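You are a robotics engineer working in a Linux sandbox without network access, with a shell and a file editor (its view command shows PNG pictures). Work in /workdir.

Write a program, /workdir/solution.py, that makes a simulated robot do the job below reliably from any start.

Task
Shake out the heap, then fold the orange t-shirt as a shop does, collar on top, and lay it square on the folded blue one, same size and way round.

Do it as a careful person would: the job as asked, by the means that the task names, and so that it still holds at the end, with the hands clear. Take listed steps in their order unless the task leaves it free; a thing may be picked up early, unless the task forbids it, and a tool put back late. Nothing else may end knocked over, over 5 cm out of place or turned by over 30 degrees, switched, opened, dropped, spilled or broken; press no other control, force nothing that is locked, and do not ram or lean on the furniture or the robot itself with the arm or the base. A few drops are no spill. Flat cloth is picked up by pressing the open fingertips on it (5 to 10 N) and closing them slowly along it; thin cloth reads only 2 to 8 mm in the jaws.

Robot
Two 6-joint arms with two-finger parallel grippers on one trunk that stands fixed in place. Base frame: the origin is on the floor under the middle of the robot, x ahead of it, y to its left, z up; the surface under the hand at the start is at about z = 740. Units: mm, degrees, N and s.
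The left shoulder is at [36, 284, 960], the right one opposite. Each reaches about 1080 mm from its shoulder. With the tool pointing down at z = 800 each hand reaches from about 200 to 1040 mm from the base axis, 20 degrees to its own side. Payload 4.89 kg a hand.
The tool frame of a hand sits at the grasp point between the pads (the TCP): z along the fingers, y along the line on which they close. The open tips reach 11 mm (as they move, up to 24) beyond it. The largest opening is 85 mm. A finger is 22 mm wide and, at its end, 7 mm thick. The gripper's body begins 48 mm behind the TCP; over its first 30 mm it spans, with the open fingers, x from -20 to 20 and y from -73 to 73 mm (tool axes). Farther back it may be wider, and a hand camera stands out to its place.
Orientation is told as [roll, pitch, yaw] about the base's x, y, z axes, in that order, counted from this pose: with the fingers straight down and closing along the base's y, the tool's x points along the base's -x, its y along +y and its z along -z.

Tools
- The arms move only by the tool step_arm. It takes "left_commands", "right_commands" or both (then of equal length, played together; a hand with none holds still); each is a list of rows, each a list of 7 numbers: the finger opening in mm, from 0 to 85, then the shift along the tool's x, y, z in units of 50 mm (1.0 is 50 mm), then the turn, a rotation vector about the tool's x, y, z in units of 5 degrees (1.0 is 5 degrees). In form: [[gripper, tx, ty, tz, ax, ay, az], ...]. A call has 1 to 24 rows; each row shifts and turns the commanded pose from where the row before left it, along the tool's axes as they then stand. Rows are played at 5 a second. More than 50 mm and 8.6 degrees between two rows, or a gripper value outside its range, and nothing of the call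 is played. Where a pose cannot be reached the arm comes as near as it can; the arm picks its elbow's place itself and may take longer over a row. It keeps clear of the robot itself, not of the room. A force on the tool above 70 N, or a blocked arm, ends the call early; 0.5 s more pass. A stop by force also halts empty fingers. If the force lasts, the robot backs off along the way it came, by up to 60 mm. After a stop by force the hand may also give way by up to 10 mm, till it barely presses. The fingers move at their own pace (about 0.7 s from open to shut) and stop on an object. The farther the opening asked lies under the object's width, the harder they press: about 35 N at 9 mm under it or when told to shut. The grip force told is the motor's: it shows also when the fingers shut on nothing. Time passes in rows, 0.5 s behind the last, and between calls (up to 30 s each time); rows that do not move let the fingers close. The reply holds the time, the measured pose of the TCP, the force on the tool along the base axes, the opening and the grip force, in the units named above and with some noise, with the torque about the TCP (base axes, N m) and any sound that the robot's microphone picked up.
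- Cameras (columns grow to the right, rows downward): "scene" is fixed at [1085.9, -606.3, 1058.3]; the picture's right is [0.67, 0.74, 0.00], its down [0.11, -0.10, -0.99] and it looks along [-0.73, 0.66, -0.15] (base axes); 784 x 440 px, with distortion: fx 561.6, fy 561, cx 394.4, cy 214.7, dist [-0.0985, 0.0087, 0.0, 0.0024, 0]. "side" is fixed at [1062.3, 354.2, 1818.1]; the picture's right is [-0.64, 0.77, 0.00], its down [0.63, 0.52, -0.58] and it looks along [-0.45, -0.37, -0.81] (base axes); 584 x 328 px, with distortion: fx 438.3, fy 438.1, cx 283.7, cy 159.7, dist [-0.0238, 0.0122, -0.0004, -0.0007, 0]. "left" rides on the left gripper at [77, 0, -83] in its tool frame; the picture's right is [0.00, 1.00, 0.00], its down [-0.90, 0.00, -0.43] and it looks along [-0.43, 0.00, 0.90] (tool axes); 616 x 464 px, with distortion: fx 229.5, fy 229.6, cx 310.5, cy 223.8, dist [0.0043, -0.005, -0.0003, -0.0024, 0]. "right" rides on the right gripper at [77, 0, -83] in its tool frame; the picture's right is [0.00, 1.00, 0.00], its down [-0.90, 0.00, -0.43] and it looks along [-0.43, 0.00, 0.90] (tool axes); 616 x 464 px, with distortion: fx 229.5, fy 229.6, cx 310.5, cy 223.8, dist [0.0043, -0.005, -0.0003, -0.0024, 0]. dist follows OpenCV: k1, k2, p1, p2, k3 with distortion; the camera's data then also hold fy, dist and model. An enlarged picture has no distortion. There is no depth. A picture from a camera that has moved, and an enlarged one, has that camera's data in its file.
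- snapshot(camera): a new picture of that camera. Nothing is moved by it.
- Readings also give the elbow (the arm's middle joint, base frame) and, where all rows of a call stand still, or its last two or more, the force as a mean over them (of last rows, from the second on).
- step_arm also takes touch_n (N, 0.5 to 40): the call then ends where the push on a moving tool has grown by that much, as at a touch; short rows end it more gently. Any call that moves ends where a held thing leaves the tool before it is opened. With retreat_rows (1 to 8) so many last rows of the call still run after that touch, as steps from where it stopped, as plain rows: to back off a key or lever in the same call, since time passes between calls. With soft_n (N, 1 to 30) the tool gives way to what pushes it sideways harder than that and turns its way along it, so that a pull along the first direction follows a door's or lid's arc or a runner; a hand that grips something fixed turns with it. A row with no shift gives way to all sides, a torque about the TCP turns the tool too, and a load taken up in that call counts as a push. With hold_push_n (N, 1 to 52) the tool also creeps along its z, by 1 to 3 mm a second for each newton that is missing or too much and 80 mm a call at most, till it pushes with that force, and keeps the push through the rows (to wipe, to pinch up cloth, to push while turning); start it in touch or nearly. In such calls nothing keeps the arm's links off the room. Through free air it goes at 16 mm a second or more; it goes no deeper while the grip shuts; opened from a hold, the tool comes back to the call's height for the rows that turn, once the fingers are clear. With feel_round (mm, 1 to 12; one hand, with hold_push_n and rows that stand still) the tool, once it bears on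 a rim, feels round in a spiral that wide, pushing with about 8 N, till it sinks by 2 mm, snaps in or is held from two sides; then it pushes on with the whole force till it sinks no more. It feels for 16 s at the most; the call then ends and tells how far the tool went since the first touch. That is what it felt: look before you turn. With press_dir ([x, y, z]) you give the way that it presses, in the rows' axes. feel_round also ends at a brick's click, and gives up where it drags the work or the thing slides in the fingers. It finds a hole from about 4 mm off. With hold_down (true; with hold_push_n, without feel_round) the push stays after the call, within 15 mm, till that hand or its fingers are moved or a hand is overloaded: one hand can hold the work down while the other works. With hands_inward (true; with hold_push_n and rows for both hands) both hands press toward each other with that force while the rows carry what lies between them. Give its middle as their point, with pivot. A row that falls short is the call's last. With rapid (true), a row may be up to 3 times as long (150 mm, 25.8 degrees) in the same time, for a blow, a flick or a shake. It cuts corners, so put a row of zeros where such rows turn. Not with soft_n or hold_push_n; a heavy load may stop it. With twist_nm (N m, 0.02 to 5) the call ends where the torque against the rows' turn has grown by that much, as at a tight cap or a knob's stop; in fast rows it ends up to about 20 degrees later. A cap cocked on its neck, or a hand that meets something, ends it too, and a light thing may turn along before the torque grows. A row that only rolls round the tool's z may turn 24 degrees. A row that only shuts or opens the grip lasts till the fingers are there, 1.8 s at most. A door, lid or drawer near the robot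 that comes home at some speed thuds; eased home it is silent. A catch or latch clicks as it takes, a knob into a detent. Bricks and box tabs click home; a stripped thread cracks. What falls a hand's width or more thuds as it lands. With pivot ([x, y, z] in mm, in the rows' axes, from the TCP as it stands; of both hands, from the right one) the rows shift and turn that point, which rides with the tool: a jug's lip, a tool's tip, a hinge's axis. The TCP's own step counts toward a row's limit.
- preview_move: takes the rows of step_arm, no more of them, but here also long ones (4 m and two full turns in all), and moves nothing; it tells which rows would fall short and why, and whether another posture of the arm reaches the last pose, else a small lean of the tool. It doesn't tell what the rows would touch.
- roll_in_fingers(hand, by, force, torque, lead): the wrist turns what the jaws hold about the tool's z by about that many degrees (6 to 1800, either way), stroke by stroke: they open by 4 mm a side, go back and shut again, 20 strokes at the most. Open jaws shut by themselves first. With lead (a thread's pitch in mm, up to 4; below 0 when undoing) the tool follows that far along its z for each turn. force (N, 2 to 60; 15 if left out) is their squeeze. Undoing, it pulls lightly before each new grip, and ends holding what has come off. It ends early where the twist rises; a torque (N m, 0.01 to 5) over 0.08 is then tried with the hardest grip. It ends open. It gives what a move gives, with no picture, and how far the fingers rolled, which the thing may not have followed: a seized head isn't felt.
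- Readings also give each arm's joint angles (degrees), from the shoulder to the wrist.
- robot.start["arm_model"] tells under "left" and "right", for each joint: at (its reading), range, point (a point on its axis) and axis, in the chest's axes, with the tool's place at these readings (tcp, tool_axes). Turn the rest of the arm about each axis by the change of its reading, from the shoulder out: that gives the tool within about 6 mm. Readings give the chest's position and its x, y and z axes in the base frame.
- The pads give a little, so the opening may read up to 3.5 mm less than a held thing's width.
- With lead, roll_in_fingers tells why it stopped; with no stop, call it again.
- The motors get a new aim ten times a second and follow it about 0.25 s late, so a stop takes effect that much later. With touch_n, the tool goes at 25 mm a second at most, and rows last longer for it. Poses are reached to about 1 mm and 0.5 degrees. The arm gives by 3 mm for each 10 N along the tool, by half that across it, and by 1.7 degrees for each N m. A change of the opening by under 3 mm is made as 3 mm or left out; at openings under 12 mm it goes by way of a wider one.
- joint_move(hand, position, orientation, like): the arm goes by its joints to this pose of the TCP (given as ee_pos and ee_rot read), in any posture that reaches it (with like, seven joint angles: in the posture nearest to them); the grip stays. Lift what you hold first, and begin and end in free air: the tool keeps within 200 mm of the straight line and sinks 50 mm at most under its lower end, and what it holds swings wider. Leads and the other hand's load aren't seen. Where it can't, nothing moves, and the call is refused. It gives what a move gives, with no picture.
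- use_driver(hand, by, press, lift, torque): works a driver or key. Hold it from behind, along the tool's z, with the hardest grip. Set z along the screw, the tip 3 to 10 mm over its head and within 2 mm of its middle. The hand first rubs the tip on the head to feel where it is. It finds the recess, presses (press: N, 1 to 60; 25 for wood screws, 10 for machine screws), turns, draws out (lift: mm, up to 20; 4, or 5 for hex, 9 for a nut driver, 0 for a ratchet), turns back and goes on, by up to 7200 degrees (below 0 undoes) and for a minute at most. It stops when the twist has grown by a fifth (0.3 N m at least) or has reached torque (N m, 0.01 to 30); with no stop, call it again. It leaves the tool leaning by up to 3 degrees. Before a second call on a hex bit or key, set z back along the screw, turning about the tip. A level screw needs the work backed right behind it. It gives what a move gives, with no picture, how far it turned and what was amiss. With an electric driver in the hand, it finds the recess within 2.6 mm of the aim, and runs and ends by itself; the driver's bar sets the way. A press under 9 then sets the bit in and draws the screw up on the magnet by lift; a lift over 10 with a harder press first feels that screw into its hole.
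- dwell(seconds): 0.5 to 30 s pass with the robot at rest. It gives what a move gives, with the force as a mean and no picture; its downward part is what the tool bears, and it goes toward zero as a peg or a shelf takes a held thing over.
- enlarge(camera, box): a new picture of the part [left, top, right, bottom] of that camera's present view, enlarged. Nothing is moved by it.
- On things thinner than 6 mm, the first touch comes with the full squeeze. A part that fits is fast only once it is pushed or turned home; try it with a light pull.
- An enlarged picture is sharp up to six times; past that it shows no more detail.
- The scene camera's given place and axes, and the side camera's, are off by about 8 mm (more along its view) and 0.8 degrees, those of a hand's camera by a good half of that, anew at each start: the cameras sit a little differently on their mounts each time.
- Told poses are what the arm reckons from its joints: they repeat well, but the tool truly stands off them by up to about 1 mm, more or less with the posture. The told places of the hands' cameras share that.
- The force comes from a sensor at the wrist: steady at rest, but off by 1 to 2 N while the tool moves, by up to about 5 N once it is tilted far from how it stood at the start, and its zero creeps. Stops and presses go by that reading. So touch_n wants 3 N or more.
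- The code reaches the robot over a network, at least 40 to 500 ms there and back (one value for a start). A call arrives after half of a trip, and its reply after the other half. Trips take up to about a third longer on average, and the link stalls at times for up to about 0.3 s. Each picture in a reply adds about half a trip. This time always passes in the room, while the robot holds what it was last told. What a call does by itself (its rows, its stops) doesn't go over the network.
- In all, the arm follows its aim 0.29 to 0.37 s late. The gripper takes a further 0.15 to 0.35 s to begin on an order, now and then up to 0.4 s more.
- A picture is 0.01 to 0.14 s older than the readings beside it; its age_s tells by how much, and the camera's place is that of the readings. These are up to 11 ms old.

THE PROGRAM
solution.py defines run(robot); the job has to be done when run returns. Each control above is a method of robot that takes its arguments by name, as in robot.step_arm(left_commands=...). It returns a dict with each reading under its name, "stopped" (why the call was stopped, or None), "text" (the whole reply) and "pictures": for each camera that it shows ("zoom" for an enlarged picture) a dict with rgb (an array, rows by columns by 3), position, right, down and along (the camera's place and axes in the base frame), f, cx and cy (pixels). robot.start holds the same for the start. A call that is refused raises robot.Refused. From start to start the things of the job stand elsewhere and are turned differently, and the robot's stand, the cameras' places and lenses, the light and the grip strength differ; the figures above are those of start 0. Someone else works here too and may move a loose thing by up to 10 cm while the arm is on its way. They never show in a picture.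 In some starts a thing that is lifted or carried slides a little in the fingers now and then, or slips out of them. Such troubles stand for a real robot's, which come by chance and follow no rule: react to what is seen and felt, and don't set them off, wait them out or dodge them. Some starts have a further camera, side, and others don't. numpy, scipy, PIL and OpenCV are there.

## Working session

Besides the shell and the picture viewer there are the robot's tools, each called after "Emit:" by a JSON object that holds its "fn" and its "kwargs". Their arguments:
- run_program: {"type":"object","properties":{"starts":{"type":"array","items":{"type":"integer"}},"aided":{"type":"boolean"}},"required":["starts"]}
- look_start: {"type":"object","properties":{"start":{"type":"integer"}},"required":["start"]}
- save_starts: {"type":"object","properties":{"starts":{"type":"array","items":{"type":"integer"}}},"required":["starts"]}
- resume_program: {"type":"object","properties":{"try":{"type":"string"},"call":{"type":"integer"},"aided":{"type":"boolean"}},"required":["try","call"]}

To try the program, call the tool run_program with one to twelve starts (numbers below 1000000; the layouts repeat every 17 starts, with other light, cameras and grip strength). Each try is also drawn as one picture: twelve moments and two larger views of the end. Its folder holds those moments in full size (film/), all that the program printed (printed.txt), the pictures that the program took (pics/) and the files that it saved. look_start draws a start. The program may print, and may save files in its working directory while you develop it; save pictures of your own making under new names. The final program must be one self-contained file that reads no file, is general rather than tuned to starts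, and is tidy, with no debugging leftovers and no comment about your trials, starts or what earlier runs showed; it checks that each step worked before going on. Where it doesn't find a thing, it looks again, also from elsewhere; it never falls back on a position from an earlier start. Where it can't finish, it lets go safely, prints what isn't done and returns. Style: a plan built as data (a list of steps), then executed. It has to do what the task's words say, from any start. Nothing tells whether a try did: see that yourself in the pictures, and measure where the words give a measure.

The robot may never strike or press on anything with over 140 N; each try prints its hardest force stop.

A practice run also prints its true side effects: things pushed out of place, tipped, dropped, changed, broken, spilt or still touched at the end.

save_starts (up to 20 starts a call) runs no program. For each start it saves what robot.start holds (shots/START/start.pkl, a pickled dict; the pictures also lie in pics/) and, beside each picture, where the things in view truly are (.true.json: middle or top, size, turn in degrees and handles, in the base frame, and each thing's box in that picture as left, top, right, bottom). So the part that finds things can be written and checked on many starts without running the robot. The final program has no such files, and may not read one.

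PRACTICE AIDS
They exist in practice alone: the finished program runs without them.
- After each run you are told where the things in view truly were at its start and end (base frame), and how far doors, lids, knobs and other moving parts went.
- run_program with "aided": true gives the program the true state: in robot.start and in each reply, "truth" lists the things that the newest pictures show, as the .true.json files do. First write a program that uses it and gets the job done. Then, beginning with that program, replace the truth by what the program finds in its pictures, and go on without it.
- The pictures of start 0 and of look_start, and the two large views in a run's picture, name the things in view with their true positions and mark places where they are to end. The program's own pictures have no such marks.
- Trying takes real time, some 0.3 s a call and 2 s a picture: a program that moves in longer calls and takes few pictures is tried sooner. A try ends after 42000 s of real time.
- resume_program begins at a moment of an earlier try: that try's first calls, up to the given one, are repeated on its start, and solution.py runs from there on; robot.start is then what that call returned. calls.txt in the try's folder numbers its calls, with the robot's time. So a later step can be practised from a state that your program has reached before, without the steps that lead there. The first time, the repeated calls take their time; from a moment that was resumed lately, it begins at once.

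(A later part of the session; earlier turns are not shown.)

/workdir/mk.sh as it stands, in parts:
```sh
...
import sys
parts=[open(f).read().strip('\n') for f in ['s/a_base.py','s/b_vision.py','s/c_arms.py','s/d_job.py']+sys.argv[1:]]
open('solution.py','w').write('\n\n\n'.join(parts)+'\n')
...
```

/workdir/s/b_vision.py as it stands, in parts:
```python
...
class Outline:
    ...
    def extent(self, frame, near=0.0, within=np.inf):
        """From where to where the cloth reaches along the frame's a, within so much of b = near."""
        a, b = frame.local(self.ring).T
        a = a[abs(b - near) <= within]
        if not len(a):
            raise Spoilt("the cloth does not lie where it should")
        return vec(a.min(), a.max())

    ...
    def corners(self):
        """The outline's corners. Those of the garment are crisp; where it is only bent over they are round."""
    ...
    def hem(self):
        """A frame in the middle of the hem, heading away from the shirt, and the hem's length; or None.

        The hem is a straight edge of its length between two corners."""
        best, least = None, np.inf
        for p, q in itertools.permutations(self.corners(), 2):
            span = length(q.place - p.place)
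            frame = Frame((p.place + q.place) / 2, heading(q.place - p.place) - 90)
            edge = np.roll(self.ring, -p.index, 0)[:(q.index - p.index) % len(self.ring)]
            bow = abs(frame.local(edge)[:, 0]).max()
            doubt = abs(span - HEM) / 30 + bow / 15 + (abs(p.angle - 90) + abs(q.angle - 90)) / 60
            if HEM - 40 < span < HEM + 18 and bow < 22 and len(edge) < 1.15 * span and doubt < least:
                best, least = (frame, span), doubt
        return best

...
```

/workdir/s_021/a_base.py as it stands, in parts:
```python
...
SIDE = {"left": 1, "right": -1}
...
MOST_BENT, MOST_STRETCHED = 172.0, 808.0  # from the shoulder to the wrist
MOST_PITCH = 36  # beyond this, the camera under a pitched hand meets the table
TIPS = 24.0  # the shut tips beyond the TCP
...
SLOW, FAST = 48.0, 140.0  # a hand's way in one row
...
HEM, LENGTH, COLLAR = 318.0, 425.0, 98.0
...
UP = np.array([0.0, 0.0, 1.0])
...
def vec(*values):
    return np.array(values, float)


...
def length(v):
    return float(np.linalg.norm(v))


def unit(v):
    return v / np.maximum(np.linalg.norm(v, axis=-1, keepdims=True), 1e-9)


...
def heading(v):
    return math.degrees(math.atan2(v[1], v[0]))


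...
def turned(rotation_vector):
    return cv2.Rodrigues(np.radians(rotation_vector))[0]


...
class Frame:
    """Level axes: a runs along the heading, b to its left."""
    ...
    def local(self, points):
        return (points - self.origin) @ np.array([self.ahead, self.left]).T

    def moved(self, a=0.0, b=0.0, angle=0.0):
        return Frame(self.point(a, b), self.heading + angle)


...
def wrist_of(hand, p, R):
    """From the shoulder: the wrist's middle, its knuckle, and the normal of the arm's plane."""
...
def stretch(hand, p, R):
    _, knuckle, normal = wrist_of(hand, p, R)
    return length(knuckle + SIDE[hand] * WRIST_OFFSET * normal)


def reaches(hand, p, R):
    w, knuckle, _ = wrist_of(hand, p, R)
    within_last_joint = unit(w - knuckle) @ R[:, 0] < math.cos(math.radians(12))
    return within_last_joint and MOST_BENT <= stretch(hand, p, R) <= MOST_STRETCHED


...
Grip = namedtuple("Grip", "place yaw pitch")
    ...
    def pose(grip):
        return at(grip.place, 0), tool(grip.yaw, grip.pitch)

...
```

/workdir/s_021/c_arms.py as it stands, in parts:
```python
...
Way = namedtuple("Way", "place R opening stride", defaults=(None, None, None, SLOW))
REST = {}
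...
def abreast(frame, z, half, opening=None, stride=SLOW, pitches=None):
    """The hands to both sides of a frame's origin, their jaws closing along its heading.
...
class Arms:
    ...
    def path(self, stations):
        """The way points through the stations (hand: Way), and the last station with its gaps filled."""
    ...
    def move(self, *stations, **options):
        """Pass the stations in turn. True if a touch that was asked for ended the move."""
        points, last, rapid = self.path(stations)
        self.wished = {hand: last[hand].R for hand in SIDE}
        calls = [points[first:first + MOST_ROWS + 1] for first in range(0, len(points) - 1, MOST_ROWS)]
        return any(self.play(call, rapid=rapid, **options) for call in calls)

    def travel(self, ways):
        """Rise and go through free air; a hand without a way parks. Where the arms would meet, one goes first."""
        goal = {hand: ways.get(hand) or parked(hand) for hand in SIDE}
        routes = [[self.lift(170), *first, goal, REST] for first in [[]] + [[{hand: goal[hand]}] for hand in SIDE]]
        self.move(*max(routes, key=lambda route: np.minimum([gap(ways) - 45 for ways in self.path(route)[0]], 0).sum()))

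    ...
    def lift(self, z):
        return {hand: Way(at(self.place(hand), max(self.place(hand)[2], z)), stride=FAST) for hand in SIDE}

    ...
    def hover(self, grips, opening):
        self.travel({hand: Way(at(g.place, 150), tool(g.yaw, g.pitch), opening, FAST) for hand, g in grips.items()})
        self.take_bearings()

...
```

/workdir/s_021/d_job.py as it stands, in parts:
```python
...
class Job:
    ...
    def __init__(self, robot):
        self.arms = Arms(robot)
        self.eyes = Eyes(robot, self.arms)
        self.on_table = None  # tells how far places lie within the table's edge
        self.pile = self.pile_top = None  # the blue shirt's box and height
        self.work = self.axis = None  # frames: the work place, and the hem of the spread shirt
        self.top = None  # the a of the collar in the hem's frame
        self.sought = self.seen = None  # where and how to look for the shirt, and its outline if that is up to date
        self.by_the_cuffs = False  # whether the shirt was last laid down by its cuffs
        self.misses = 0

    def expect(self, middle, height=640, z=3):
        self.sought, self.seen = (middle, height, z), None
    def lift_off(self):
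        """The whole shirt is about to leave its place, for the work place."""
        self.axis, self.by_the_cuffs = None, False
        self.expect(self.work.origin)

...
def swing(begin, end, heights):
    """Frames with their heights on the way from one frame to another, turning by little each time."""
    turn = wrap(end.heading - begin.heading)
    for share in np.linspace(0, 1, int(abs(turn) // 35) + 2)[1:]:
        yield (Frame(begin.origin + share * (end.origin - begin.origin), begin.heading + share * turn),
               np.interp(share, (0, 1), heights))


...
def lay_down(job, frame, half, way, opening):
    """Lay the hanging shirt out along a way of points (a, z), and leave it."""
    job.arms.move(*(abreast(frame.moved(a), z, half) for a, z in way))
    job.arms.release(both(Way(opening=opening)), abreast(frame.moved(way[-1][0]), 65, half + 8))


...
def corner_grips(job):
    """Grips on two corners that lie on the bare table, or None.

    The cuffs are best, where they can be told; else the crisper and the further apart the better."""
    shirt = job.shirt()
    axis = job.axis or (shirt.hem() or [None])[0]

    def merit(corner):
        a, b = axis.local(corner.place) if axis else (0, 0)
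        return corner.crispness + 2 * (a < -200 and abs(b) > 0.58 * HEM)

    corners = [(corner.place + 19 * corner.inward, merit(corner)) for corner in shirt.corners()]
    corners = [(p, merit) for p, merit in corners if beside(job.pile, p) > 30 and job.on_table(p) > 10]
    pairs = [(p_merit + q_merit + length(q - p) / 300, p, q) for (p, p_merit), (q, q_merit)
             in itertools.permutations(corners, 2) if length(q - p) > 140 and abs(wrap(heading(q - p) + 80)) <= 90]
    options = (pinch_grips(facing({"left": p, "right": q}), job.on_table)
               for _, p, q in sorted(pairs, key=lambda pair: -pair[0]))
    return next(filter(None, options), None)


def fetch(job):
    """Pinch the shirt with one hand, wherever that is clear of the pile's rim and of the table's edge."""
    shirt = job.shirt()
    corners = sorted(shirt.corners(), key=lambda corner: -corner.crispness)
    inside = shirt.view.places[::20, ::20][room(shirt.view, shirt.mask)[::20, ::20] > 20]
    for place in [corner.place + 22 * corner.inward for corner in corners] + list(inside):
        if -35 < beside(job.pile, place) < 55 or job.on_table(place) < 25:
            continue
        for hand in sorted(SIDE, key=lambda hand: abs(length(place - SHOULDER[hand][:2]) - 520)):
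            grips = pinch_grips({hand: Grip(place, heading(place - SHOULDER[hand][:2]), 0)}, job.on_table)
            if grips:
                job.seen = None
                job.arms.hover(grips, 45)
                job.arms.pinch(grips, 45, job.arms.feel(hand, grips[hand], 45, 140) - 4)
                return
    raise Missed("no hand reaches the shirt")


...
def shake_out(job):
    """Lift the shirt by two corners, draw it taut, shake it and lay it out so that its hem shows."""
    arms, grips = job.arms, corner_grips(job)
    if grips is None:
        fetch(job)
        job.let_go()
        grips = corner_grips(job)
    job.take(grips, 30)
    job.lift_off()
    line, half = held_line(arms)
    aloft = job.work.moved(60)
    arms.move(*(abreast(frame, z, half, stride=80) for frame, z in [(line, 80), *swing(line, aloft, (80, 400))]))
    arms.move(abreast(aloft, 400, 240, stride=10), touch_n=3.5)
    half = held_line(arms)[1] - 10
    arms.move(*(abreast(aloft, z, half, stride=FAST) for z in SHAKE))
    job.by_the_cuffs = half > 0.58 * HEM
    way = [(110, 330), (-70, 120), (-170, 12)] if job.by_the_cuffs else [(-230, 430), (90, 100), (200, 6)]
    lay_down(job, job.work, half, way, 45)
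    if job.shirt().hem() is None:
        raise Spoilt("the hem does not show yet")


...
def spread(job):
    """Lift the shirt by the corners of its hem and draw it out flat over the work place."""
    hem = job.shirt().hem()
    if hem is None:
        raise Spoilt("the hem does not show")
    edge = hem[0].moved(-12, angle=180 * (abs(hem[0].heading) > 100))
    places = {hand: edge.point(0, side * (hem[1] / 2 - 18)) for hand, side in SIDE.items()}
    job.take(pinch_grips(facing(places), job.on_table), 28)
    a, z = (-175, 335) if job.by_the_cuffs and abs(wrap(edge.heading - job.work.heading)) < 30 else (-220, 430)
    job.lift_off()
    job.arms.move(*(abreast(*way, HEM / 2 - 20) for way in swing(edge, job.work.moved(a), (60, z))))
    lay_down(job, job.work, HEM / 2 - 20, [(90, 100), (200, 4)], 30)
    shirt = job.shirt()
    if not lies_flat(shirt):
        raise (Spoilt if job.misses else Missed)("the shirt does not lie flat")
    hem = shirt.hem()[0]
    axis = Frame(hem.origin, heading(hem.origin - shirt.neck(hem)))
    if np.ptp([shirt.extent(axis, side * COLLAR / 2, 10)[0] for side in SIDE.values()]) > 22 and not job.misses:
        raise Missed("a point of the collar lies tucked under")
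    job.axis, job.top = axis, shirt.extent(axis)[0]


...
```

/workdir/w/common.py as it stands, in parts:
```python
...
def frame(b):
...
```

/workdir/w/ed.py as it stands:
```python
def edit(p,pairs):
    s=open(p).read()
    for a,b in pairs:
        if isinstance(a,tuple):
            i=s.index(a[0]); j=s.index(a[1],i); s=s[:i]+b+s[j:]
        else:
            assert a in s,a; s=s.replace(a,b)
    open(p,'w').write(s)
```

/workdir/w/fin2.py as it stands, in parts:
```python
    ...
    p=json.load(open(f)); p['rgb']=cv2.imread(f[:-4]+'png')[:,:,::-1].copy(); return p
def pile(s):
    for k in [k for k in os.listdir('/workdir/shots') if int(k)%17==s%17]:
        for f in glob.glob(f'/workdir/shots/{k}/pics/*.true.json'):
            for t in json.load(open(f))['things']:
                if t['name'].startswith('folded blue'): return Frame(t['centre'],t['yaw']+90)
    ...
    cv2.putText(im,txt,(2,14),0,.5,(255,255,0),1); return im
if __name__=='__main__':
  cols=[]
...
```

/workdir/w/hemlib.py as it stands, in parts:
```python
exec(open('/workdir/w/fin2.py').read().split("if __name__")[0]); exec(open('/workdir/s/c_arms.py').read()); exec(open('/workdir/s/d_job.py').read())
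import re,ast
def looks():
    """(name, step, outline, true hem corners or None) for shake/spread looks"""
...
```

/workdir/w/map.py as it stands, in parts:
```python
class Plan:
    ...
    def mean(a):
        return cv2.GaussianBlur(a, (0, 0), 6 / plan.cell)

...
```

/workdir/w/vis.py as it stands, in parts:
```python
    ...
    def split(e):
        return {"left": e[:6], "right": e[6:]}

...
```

View /workdir/w/o.jpg

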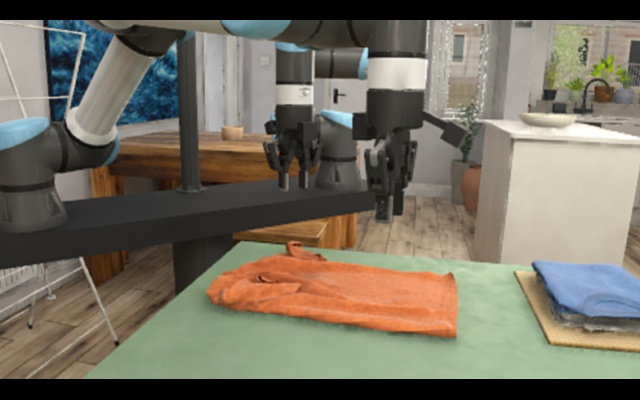

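```bash
cd /workdir && python - <<'P'
exec(open('w/ed.py').read())
edit('s/a_base.py',[
('''def reaches(hand, p, R):
    w, knuckle, _ = wrist_of(hand, p, R)
    within_last_joint = unit(w - knuckle) @ R[:, 0] < math.cos(math.radians(12))
    return within_last_joint and MOST_BENT <= stretch(hand, p, R) <= MOST_STRETCHED
''','''def twist(hand, p, R):
    """How far the last joint is turned from the middle of its range."""
    w, knuckle, _ = wrist_of(hand, p, R)
    return -heading((knuckle - w) @ R)


def reaches(hand, p, R):
    return abs(twist(hand, p, R)) < MOST_TWIST and MOST_BENT <= stretch(hand, p, R) <= MOST_STRETCHED
'''),
('MOST_PITCH = 36 ','MOST_TWIST = 168  # of the last joint, to either side\nMOST_PITCH = 36 '),
])
edit('s/c_arms.py',[
('''    def travel(self, ways):
''','''    def winding(self, goal):
        """A turn on the spot for each wrist whose short way round to the goal would pass the end of its range."""
        points, station = self.path([goal])[0], {}
        for hand in SIDE:
            steps = np.diff([twist(hand, *ways[hand][:2]) for ways in points])
            if abs(steps).max() > 180:
                station[hand] = Way(R=self.wished[hand] @ turned(np.clip(steps.sum(), -150, 150) * UP), stride=FAST)
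        return [station] if station else []

    def travel(self, ways):
'''),
('''        routes = [[self.lift(170), *first, goal, REST] for first in [[]] + [[{hand: goal[hand]}] for hand in SIDE]]
''','''        outset = [self.lift(170), *self.winding(goal)]
        routes = [[*outset, *first, goal, REST] for first in [[]] + [[{hand: goal[hand]}] for hand in SIDE]]
'''),
])
edit('s/b_vision.py',[
('''        The hem is a straight edge of its length between two corners."""''','''        The hem is a straight edge of its length between two corners, and no cloth overhangs its ends."""'''),
('''            doubt = abs(span - HEM) / 30 + bow / 15 + (abs(p.angle - 90) + abs(q.angle - 90)) / 60
            if HEM - 40 < span < HEM + 18 and bow < 22 and len(edge) < 1.15 * span and doubt < least:
''','''            a, b = frame.local(self.ring).T
            overhang = max(abs(b[a > -130]).max() - HEM / 2, 0)
            doubt = abs(span - HEM) / 30 + (bow + overhang) / 15 + (abs(p.angle - 90) + abs(q.angle - 90)) / 60
            if -48 < span - HEM < 18 and bow < 22 and overhang < 30 and len(edge) < 1.15 * span and doubt < least:
'''),
])
edit('s/d_job.py',[
('''        self.misses = 0

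''','''        self.misses = 0  # of the present step
        self.balks = 0  # tries to shake the shirt out that did not lift it; each passes over one more choice of grips

'''),
('''        self.axis, self.by_the_cuffs = None, False
''','''        self.axis, self.by_the_cuffs, self.balks = None, False, 0
'''),
('''    return next(filter(None, options), None)
''','''    return next(itertools.islice(filter(None, options), job.balks, None), None)
'''),
('''    for place in [corner.place + 22 * corner.inward for corner in corners] + list(inside):
''','''    for place in ([corner.place + 22 * corner.inward for corner in corners] + list(inside))[job.balks - 1:]:
'''),
('''    arms, grips = job.arms, corner_grips(job)
    if grips is None:
''','''    arms, grips = job.arms, corner_grips(job)
    job.balks += 1
    if grips is None:
'''),
('''    job.arms.move(*(abreast(*way, HEM / 2 - 20) for way in swing(edge, job.work.moved(a), (60, z))))
    lay_down(job, job.work, HEM / 2 - 20, [(90, 100), (200, 4)], 30)
''','''    half = min(HEM / 2 - 20, hem[1] / 2 - 8)
    job.arms.move(*(abreast(*way, half) for way in swing(edge, job.work.moved(a), (60, z))))
    lay_down(job, job.work, half, [(90, 100), (200, 4)], 30)
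'''),
])
P
cat > s/x4.py <<'P'
def run(robot):
    arms = Arms(robot); new = Arms.winding
    cases = [{"left": Grip(vec(403, 75), 4, 0), "right": Grip(vec(796, 103), 184, 0)},
             {"left": Grip(vec(700, 0), -190, 0)}]
    for name, winding in (("old", lambda self, goal: []), ("new", new)):
        for grips in cases:
            Arms.winding = new; arms.travel({})
            Arms.winding = winding
            try:
                arms.hover(grips, 30); said = "there"
            except Spoilt as e:
                said = str(e) + " / " + arms.reading["text"][:200].replace("\n", " ")
            print(name, said, [(arms.pose(h)[0].round().tolist(), arms.reading[h + "_ee_rot"], arms.reading[h + "_joint angles"][-1], round(twist(h, *arms.pose(h)))) for h in grips])
    arms.travel({}); print("parked", [arms.reading[h + "_ee_rot"] for h in SIDE])
P
./mk.sh s/x4.py; awk 'length>120' s/[abcd]_*.py; cat > w/hem3.py <<'P'
exec(open('/workdir/w/hemlib.py').read())
from collections import Counter
C=Counter()
for name,step,o,t in looks():
    h=o.hem()
    r='none' if h is None else '?' if t is None else 'true' if length(h[0].origin-t.mean(0))<40 else 'FALSE'
    C[step[:6],r]+=1
    if r in('FALSE','?') or r=='none' : print(name,r,h and round(h[1]),end=' | ')
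print(C)
P
python w/hem3.py
```

```text
012_13:2 none None | 012_13:3 none None | 012_4:6 none None | 012_4:7 none None | 012_5:9 none None | 012_5:10 none None | 012_8:10 none None | 017_14:4 none None | 017_14:5 none None | 017_14:6 none None | 017_14:7 none None | 017_14:8 none None | 017_14:9 none None | 017_3:2 none None | 017_7:10 none None | 017_7:14 none None | 017_7:15 none None | 017_8:11 none None | 017_8:12 none None | 017_8:14 none None | 017_8:15 none None | 017_8:16 none None | 017_8:17 none None | 017_8:18 none None | 322:37 ? 289 | 322:49 none None | 322:66 ? 273 | 322:86 none None | 322:97 none None | 322:120 ? 284 | 322:131 ? 305 | 322:141 none None | 310:38 ? 318 | 310:49 ? 306 | 310:66 ? 312 | 310:86 ? 312 | 310:97 ? 309 | 310:112 ? 308 | 309:37 ? 306 | 309:49 ? 312 | 309:66 ? 312 | 309:175 ? 271 | 309:192 none None | 309:209 ? 293 | 309:219 ? 301 | Counter({('spread', 'true'): 42, ('shake ', 'true'): 39, ('shake ', 'none'): 20, ('x', '?'): 16, ('x', 'none'): 5, ('spread', 'none'): 4})
```

Emit:
{"fn": "run_program", "kwargs": {"starts": [16], "aided": true}}

```text
start 16: the program ran to its end; ended at 32 s after 9 calls; force stops 0; side effects: none; picture: runs/022_start16/film.png
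truly, at the start (base frame, mm): orange t-shirt middle [790.0, 21.0, 772.0], its own corners (two of the hem, then the upper outer ends) [[728.0, 70.0, 741.0], [787.0, 28.0, 741.0], [761.0, -86.0, 741.0], [800.0, 115.0, 741.0]], the middle of its top edge [837.0, -52.0, 745.0], 21% lying open; folded blue t-shirt middle [877.0, 389.0, 779.0], turned -134.0 degrees; folded white t-shirt middle [887.0, 385.0, 758.0], turned -136.0 degrees; wicker mat middle [884.0, 389.0, 744.0], turned -135.0 degrees
truly, at the end (base frame, mm): orange t-shirt middle [790.0, 21.0, 772.0], its own corners (two of the hem, then the upper outer ends) [[728.0, 70.0, 741.0], [787.0, 28.0, 741.0], [761.0, -86.0, 741.0], [800.0, 115.0, 741.0]], the middle of its top edge [837.0, -52.0, 745.0], 21% lying open
old the arms did not get there (out of reach) / time_s: 5.7 left_ee_pos: [403.3, 75.4, 914.4] left_ee_rot: [-0.1, 0.1, 3.9] left_wrist_force: [0.0, 0.1, -0.7] left_ft_torque: [-0.01, -0.01, 0.02] left_grip_width: 30.0 left_finger_force: 0.0 left_jo [([403.0, 75.0, 150.0], [-0.1, 0.1, 3.9], 32.9, -34), ([750.0, 14.0, 184.0], [-0.4, 0.0, -152.8], 175.4, 176)]
old the arms did not get there (out of reach) / time_s: 12.9 left_ee_pos: [676.5, 52.3, 936.6] left_ee_rot: [0.2, -0.1, 155.1] left_wrist_force: [-0.1, -0.1, -0.6] left_ft_torque: [0.02, -0.03, 0.01] left_grip_width: 30.5 left_finger_force: 0.0 lef [([676.0, 52.0, 173.0], [0.2, -0.1, 155.1], 175.1, -176)]
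new there [([403.0, 75.0, 149.0], [-0.1, -0.2, 4.0], 33.3, -34), ([795.0, 104.0, 151.0], [-1.0, 1.6, -175.8], -157.3, -157)]
new there [([700.0, 1.0, 150.0], [-0.2, 0.0, 170.1], -166.7, 166)]
parked [[0.0, -0.2, 0.0], [0.0, 0.1, 0.0]]
```

```bash
cd /workdir && python - <<'P'
exec(open('w/ed.py').read())
edit('s/d_job.py',[
('# tries to shake the shirt out that did not lift it; each passes over one more choice of grips','# tries to shake the shirt out that did not lift it; they lead on to other grips'),
('filter(None, options), job.balks, None)','filter(None, options), job.balks // 2, None)'),
('list(inside))[job.balks - 1:]','list(inside))[job.balks // 2:]'),
])
P
./mk.sh; awk 'length>120' solution.py; timeout 550 python w/dry2.py 3 4 12 16 2>&1 | tail -20 | cut -c1-200; ./mk.sh; rm -rf s_023; cp -r s s_023; md5sum solution.py
```

```text
3
  heap [626. -53.] [626.0, -50.0, 772.0] work [ 590. -170.] 55 awk 26
spread the shirt: a point of the collar lies tucked under
Not done: spread the shirt, lay it face down, fold in the far side, fold in the near side, fold up the hem, lay it on the pile, square it up
  done 57 27 cpu 4 {}
4
  heap [784. -70.] [776.0, -64.0, 772.0] work [ 680. -190.] 40 awk 73
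spread the shirt: a point of the collar lies tucked under
Not done: spread the shirt, lay it face down, fold in the far side, fold in the near side, fold up the hem, lay it on the pile, square it up
  done 58 27 cpu 3 {}
12
  heap [785. -51.] [784.0, -49.0, 772.0] work [600. -50.] 50 awk 3
spread the shirt: a point of the collar lies tucked under
Not done: spread the shirt, lay it face down, fold in the far side, fold in the near side, fold up the hem, lay it on the pile, square it up
  done 58 27 cpu 4 {}
16
  heap [801.  16.] [790.0, 21.0, 772.0] work [610.   0.] 45 awk 13
spread the shirt: a point of the collar lies tucked under
Not done: spread the shirt, lay it face down, fold in the far side, fold in the near side, fold up the hem, lay it on the pile, square it up
  done 58 27 cpu 4 {}
2050332a4e80ab90582a07c58e61aecb  solution.py
```

```bash
cd /workdir && grep -n "runs/\|MOST_SETBACKS\|exec\|import" w/dry2.py | cut -c1-200; sed -i 's/in SIDE.values()\]) > 22 and not job.misses/in SIDE.values()]) > 22 and not job.misses/' s/d_job.py; cp s/d_job.py /tmp/d_job.py; sed -i 's/\]) > 22 and not job.misses/]) > 99 and not job.misses/' s/d_job.py; ./mk.sh; timeout 500 python w/dry2.py 3 4 12 16 2>&1 | tail -20 | cut -c1-200; cp /tmp/d_job.py s/d_job.py; ./mk.sh; md5sum solution.py
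```

```text
2:import sys,pickle,json,glob,os,time
6:    G={}; exec(compile(src,'solution.py','exec'),G); globals().update({k:v for k,v in G.items() if not k.startswith('__')})
7:    f=[f for f in sorted(glob.glob(f'/workdir/runs/0*_start{s}/survey.pkl'))][-1]; d=pickle.load(open(f,'rb'))
13:    L=[dict(p,position=np.array(p['position'])-740*UP) for p in pickle.load(open('/workdir/runs/010_start3/looks.pkl','rb'))]
66:    G['MOST_SETBACKS']=0
3
  heap [626. -53.] [626.0, -50.0, 772.0] work [ 590. -170.] 55 awk 26
    2 {'left': (917, 165, -4), 'right': (654, 0, 0)}    4 {'right': (735, 0, 0)}    4 {'right': (735, 0, 0)}    4 {'left': (706, -91, 14), 'right': (801, 89, 14)}    5 {'left': (720, -92, 6), 'right':
  done 139 63 cpu 6 {}
4
  heap [784. -70.] [776.0, -64.0, 772.0] work [ 680. -190.] 40 awk 73
    2 {'right': (685, 0, 0)}    4 {'right': (833, 0, 0)}    4 {'right': (833, 0, 0)}    4 {'left': (852, -91, 14), 'right': (881, 89, 14)}    5 {'left': (801, -91, 6), 'right': (695, 89, 16)}The shirt
  done 139 63 cpu 5 {}
12
  heap [785. -51.] [784.0, -49.0, 772.0] work [600. -50.] 50 awk 3
    2 {'left': (877, -180, 0), 'right': (662, 0, 0)}    4 {'right': (833, 0, 0)}    4 {'right': (833, 0, 0)}    4 {'left': (679, -91, 14), 'right': (874, 89, 14)}    5 {'left': (645, -92, 6), 'right':
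  done 140 63 cpu 5 {}
16
  heap [801.  16.] [790.0, 21.0, 772.0] work [610.   0.] 45 awk 13
    2 {'left': (874, 180, 0), 'right': (664, 0, 0)}    4 {'right': (884, 0, 0)}    4 {'right': (884, 0, 0)}    4 {'left': (691, -91, 14), 'right': (910, 89, 0)}    5 {'left': (625, -92, 6), 'right': (
  done 142 63 cpu 6 {}
2050332a4e80ab90582a07c58e61aecb  solution.py
```

Emit:
{"fn": "run_program", "kwargs": {"starts": [322,309,323,324,325,328]}}

```text
start 322: the program ran to its end; ended at 154 s after 82 calls; force stops 0; side effects: none; picture: runs/023_start322/film.png
truly, at the start (base frame, mm): orange t-shirt middle [790.0, 21.0, 772.0], its own corners (two of the hem, then the upper outer ends) [[728.0, 70.0, 741.0], [787.0, 28.0, 741.0], [761.0, -86.0, 741.0], [800.0, 115.0, 741.0]], the middle of its top edge [837.0, -52.0, 745.0], 21% lying open; folded blue t-shirt middle [877.0, 389.0, 779.0], turned -134.0 degrees; folded white t-shirt middle [887.0, 385.0, 758.0], turned -136.0 degrees; wicker mat middle [884.0, 389.0, 744.0], turned -135.0 degrees
truly, at the end (base frame, mm): orange t-shirt middle [871.0, 399.0, 803.0], its own corners (two of the hem, then the upper outer ends) [[942.0, 375.0, 796.0], [911.0, 317.0, 794.0], [946.0, 376.0, 812.0], [889.0, 352.0, 802.0]], the middle of its top edge [955.0, 316.0, 791.0], 30% lying open
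truly, parts that move: odds and ends drawer slides from 0 (shut) to 435 (open) mm: 0 at the start, 0 to 0 on the way, 0 at the end; coffee mill crank turns from 0 (shut) to 360 (open) degrees: -0 at the start, -0 to -0 on the way, -0 at the end; grounds drawer slides from 0 (shut) to 85 (open) mm: 0 at the start, 0 to 0 on the way, 0 at the end
The shirt lies on the pile: 233 by 205 mm, its edges within 8 mm.

start 309: the program ran to its end; ended at 161 s after 82 calls; force stops 0; side effects: none; picture: runs/023_start309/film.png
truly, at the start (base frame, mm): orange t-shirt middle [626.0, -50.0, 772.0], its own corners (two of the hem, then the upper outer ends) [[547.0, -45.0, 741.0], [620.0, -46.0, 741.0], [664.0, -154.0, 741.0], [581.0, 33.0, 741.0]], the middle of its top edge [707.0, -82.0, 745.0], 20% lying open; folded blue t-shirt middle [474.0, 240.0, 779.0], turned -91.0 degrees; folded white t-shirt middle [484.0, 242.0, 758.0], turned -94.0 degrees; wicker mat middle [479.0, 244.0, 744.0], turned -92.0 degrees; coffee mill crank middle [970.0, 496.0, 1023.0], turned to -0.0 degrees (shut 0.0, open 360.0)
truly, at the end (base frame, mm): orange t-shirt middle [464.0, 239.0, 804.0], its own corners (two of the hem, then the upper outer ends) [[561.0, 289.0, 801.0], [538.0, 214.0, 805.0], [490.0, 274.0, 812.0], [480.0, 185.0, 807.0]], the middle of its top edge [577.0, 245.0, 791.0], 27% lying open
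truly, parts that move: coffee mill crank turns from 0 (shut) to 360 (open) degrees: -0 at the start, -0 to -0 on the way, -0 at the end; odds and ends drawer slides from 0 (shut) to 435 (open) mm: 0 at the start, 0 to 0 on the way, 0 at the end
The shirt lies on the pile: 228 by 188 mm, its edges within 4 mm.

start 323: the program ran to its end; ended at 164 s after 82 calls; force stops 0; side effects: none; picture: runs/023_start323/film.png
truly, at the start (base frame, mm): orange t-shirt middle [742.0, -9.0, 772.0], its own corners (two of the hem, then the upper outer ends) [[685.0, 46.0, 741.0], [740.0, -2.0, 741.0], [703.0, -113.0, 741.0], [761.0, 83.0, 741.0]], the middle of its top edge [782.0, -86.0, 745.0], 21% lying open; folded blue t-shirt middle [786.0, 262.0, 779.0], turned -135.0 degrees; folded white t-shirt middle [795.0, 257.0, 758.0], turned -138.0 degrees; wicker mat middle [793.0, 262.0, 744.0], turned -137.0 degrees
truly, at the end (base frame, mm): orange t-shirt middle [780.0, 269.0, 804.0], its own corners (two of the hem, then the upper outer ends) [[864.0, 225.0, 798.0], [809.0, 207.0, 798.0], [811.0, 265.0, 817.0], [776.0, 236.0, 800.0]], the middle of its top edge [861.0, 179.0, 791.0], 28% lying open
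truly, parts that move: odds and ends drawer slides from 0 (shut) to 435 (open) mm: 0 at the start, 0 to 0 on the way, 0 at the end; coffee mill crank turns from 0 (shut) to 360 (open) degrees: -0 at the start, -0 to -0 on the way, -0 at the end
The shirt lies on the pile: 231 by 194 mm, its edges within 7 mm.

start 324: the program ran to its end; ended at 170 s after 82 calls; force stops 0; side effects: none; picture: runs/023_start324/film.png
truly, at the start (base frame, mm): orange t-shirt middle [781.0, 4.0, 772.0], its own corners (two of the hem, then the upper outer ends) [[717.0, 51.0, 741.0], [778.0, 11.0, 741.0], [756.0, -103.0, 741.0], [788.0, 99.0, 741.0]], the middle of its top edge [831.0, -67.0, 745.0], 21% lying open
truly, at the end (base frame, mm): orange t-shirt middle [829.0, 368.0, 804.0], its own corners (two of the hem, then the upper outer ends) [[927.0, 328.0, 794.0], [855.0, 267.0, 793.0], [859.0, 355.0, 815.0], [836.0, 353.0, 795.0]], the middle of its top edge [921.0, 301.0, 791.0], 26% lying open
truly, parts that move: odds and ends drawer slides from 0 (shut) to 435 (open) mm: 0 at the start, 0 to 0 on the way, 0 at the end; coffee mill crank turns from 0 (shut) to 360 (open) degrees: -0 at the start, -0 to -0 on the way, -0 at the end; grounds drawer slides from 0 (shut) to 85 (open) mm: 0 at the start, 0 to 0 on the way, 0 at the end
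The shirt lies on the pile: 235 by 187 mm, its edges within 9 mm.

start 325: the program ran to its end; ended at 170 s after 82 calls; force stops 0; side effects: none; picture: runs/023_start325/film.png
truly, at the start (base frame, mm): orange t-shirt middle [621.0, -122.0, 772.0], its own corners (two of the hem, then the upper outer ends) [[542.0, -115.0, 741.0], [615.0, -118.0, 741.0], [657.0, -227.0, 741.0], [578.0, -38.0, 741.0]], the middle of its top edge [701.0, -156.0, 745.0], 21% lying open; folded blue t-shirt middle [429.0, 191.0, 779.0], turned -85.0 degrees; folded white t-shirt middle [441.0, 198.0, 758.0], turned -87.0 degrees; coffee mill crank middle [920.0, 446.0, 1023.0], turned to -0.0 degrees (shut 0.0, open 360.0); wicker mat middle [434.0, 196.0, 744.0], turned -86.0 degrees; grounds drawer middle [898.0, 540.0, 947.0], slid to 0.0 (shut 0.0, open 85.0)
truly, at the end (base frame, mm): orange t-shirt middle [425.0, 185.0, 805.0], its own corners (two of the hem, then the upper outer ends) [[506.0, 232.0, 794.0], [492.0, 155.0, 810.0], [446.0, 196.0, 809.0], [465.0, 143.0, 809.0]], the middle of its top edge [545.0, 190.0, 789.0], 28% lying open
truly, parts that move: coffee mill crank turns from 0 (shut) to 360 (open) degrees: -0 at the start, -0 to -0 on the way, -0 at the end; grounds drawer slides from 0 (shut) to 85 (open) mm: 0 at the start, 0 to 0 on the way, 0 at the end; odds and ends drawer slides from 0 (shut) to 435 (open) mm: 0 at the start, 0 to 0 on the way, 0 at the end
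The shirt lies on the pile: 228 by 187 mm, its edges within 12 mm.

start 328: the program ran to its end; ended at 160 s after 82 calls; force stops 0; side effects: none; picture: runs/023_start328/film.png
truly, at the start (base frame, mm): orange t-shirt middle [826.0, -89.0, 772.0], its own corners (two of the hem, then the upper outer ends) [[761.0, -44.0, 741.0], [823.0, -82.0, 741.0], [805.0, -197.0, 741.0], [829.0, 6.0, 741.0]], the middle of its top edge [879.0, -158.0, 745.0], 21% lying open; folded blue t-shirt middle [911.0, 292.0, 779.0], turned -134.0 degrees; folded white t-shirt middle [921.0, 288.0, 758.0], turned -136.0 degrees; wicker mat middle [918.0, 292.0, 744.0], turned -135.0 degrees
truly, at the end (base frame, mm): orange t-shirt middle [903.0, 305.0, 805.0], its own corners (two of the hem, then the upper outer ends) [[992.0, 276.0, 797.0], [929.0, 232.0, 794.0], [938.0, 301.0, 811.0], [898.0, 264.0, 802.0]], the middle of its top edge [995.0, 228.0, 791.0], 28% lying open
truly, parts that move: odds and ends drawer slides from 0 (shut) to 435 (open) mm: 0 at the start, 0 to 0 on the way, 0 at the end; coffee mill crank turns from 0 (shut) to 360 (open) degrees: -0 at the start, -0 to -0 on the way, -0 at the end
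The shirt lies on the pile: 233 by 193 mm, its edges within 8 mm.
```

```bash
cd /workdir; sed -i 's/^exec(open(.\/workdir\/s\/a_base.py.)/&/' w/fin2.py; python w/fin2.py 023 && echo drawn
```

```text
309 224x185 turn 0.3 fill 0.90 bulge R/L [5. 4.] edges a [5. 0.] b [ 2. -1.] collar b 3 | pile seen vs true [-2.  2.] 1
322 230x202 turn 0.1 fill 0.88 bulge R/L [8. 5.] edges a [-3. -1.] b [-7.  7.] collar b -2 | pile seen vs true [-7. -5.] 1
323 227x191 turn -1.9 fill 0.90 bulge R/L [6. 4.] edges a [2. 4.] b [-2.  1.] collar b -7 | pile seen vs true [-3.  6.] 0
324 237x188 turn -0.2 fill 0.89 bulge R/L [4. 4.] edges a [-1.  6.] b [5. 4.] collar b 19 | pile seen vs true [-2.  1.] 1
325 226x185 turn -3.2 fill 0.93 bulge R/L [3. 4.] edges a [3. 3.] b [-4. -7.] collar b -12 | pile seen vs true [ 4. -4.] 1Traceback (most recent call last):
  File "/workdir/w/fin2.py", line 23, in <module>
    while TopView(load(Z[j]),P.origin,130,784,2.).blue.sum()<6000: j-=1
                             ^^^^^^^^
AttributeError: 'NoneType' object has no attribute 'origin'
```

View /workdir/w/o.jpg

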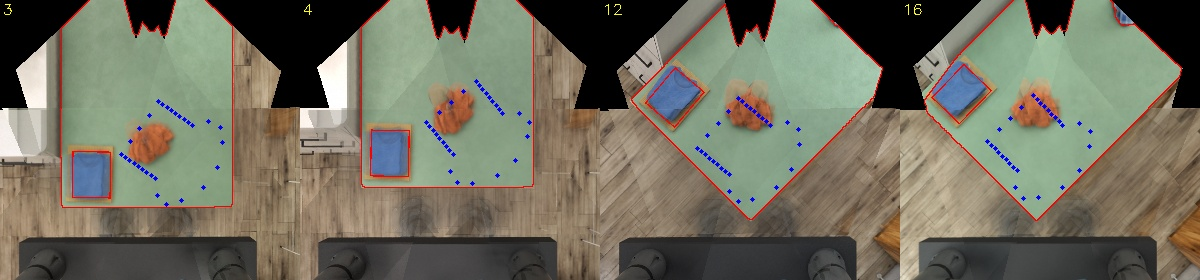

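```bash
cd /workdir && python - <<'P'
exec(open('w/ed.py').read())
edit('w/fin2.py',[("def pile(s):\n","def pile(s):\n    if s%17==5: return Frame((911,292),-44)\n")])
exec(open('/workdir/w/fin2.py').read().split("if __name__")[0])
print([s for s in range(17) if pile(s) is None])
P
python w/fin2.py 023 && echo drawn
```

```text
[]
309 224x185 turn 0.3 fill 0.90 bulge R/L [5. 4.] edges a [5. 0.] b [ 2. -1.] collar b 3 | pile seen vs true [-2.  2.] 1
322 230x202 turn 0.1 fill 0.88 bulge R/L [8. 5.] edges a [-3. -1.] b [-7.  7.] collar b -2 | pile seen vs true [-7. -5.] 1
323 227x191 turn -1.9 fill 0.90 bulge R/L [6. 4.] edges a [2. 4.] b [-2.  1.] collar b -7 | pile seen vs true [-3.  6.] 0
324 237x188 turn -0.2 fill 0.89 bulge R/L [4. 4.] edges a [-1.  6.] b [5. 4.] collar b 19 | pile seen vs true [-2.  1.] 1
325 226x185 turn -3.2 fill 0.93 bulge R/L [3. 4.] edges a [3. 3.] b [-4. -7.] collar b -12 | pile seen vs true [ 4. -4.] 1
328 233x193 turn 1.7 fill 0.89 bulge R/L [3. 5.] edges a [-3.  4.] b [3. 7.] collar b 9 | pile seen vs true [-5. -2.] 0
drawn
```

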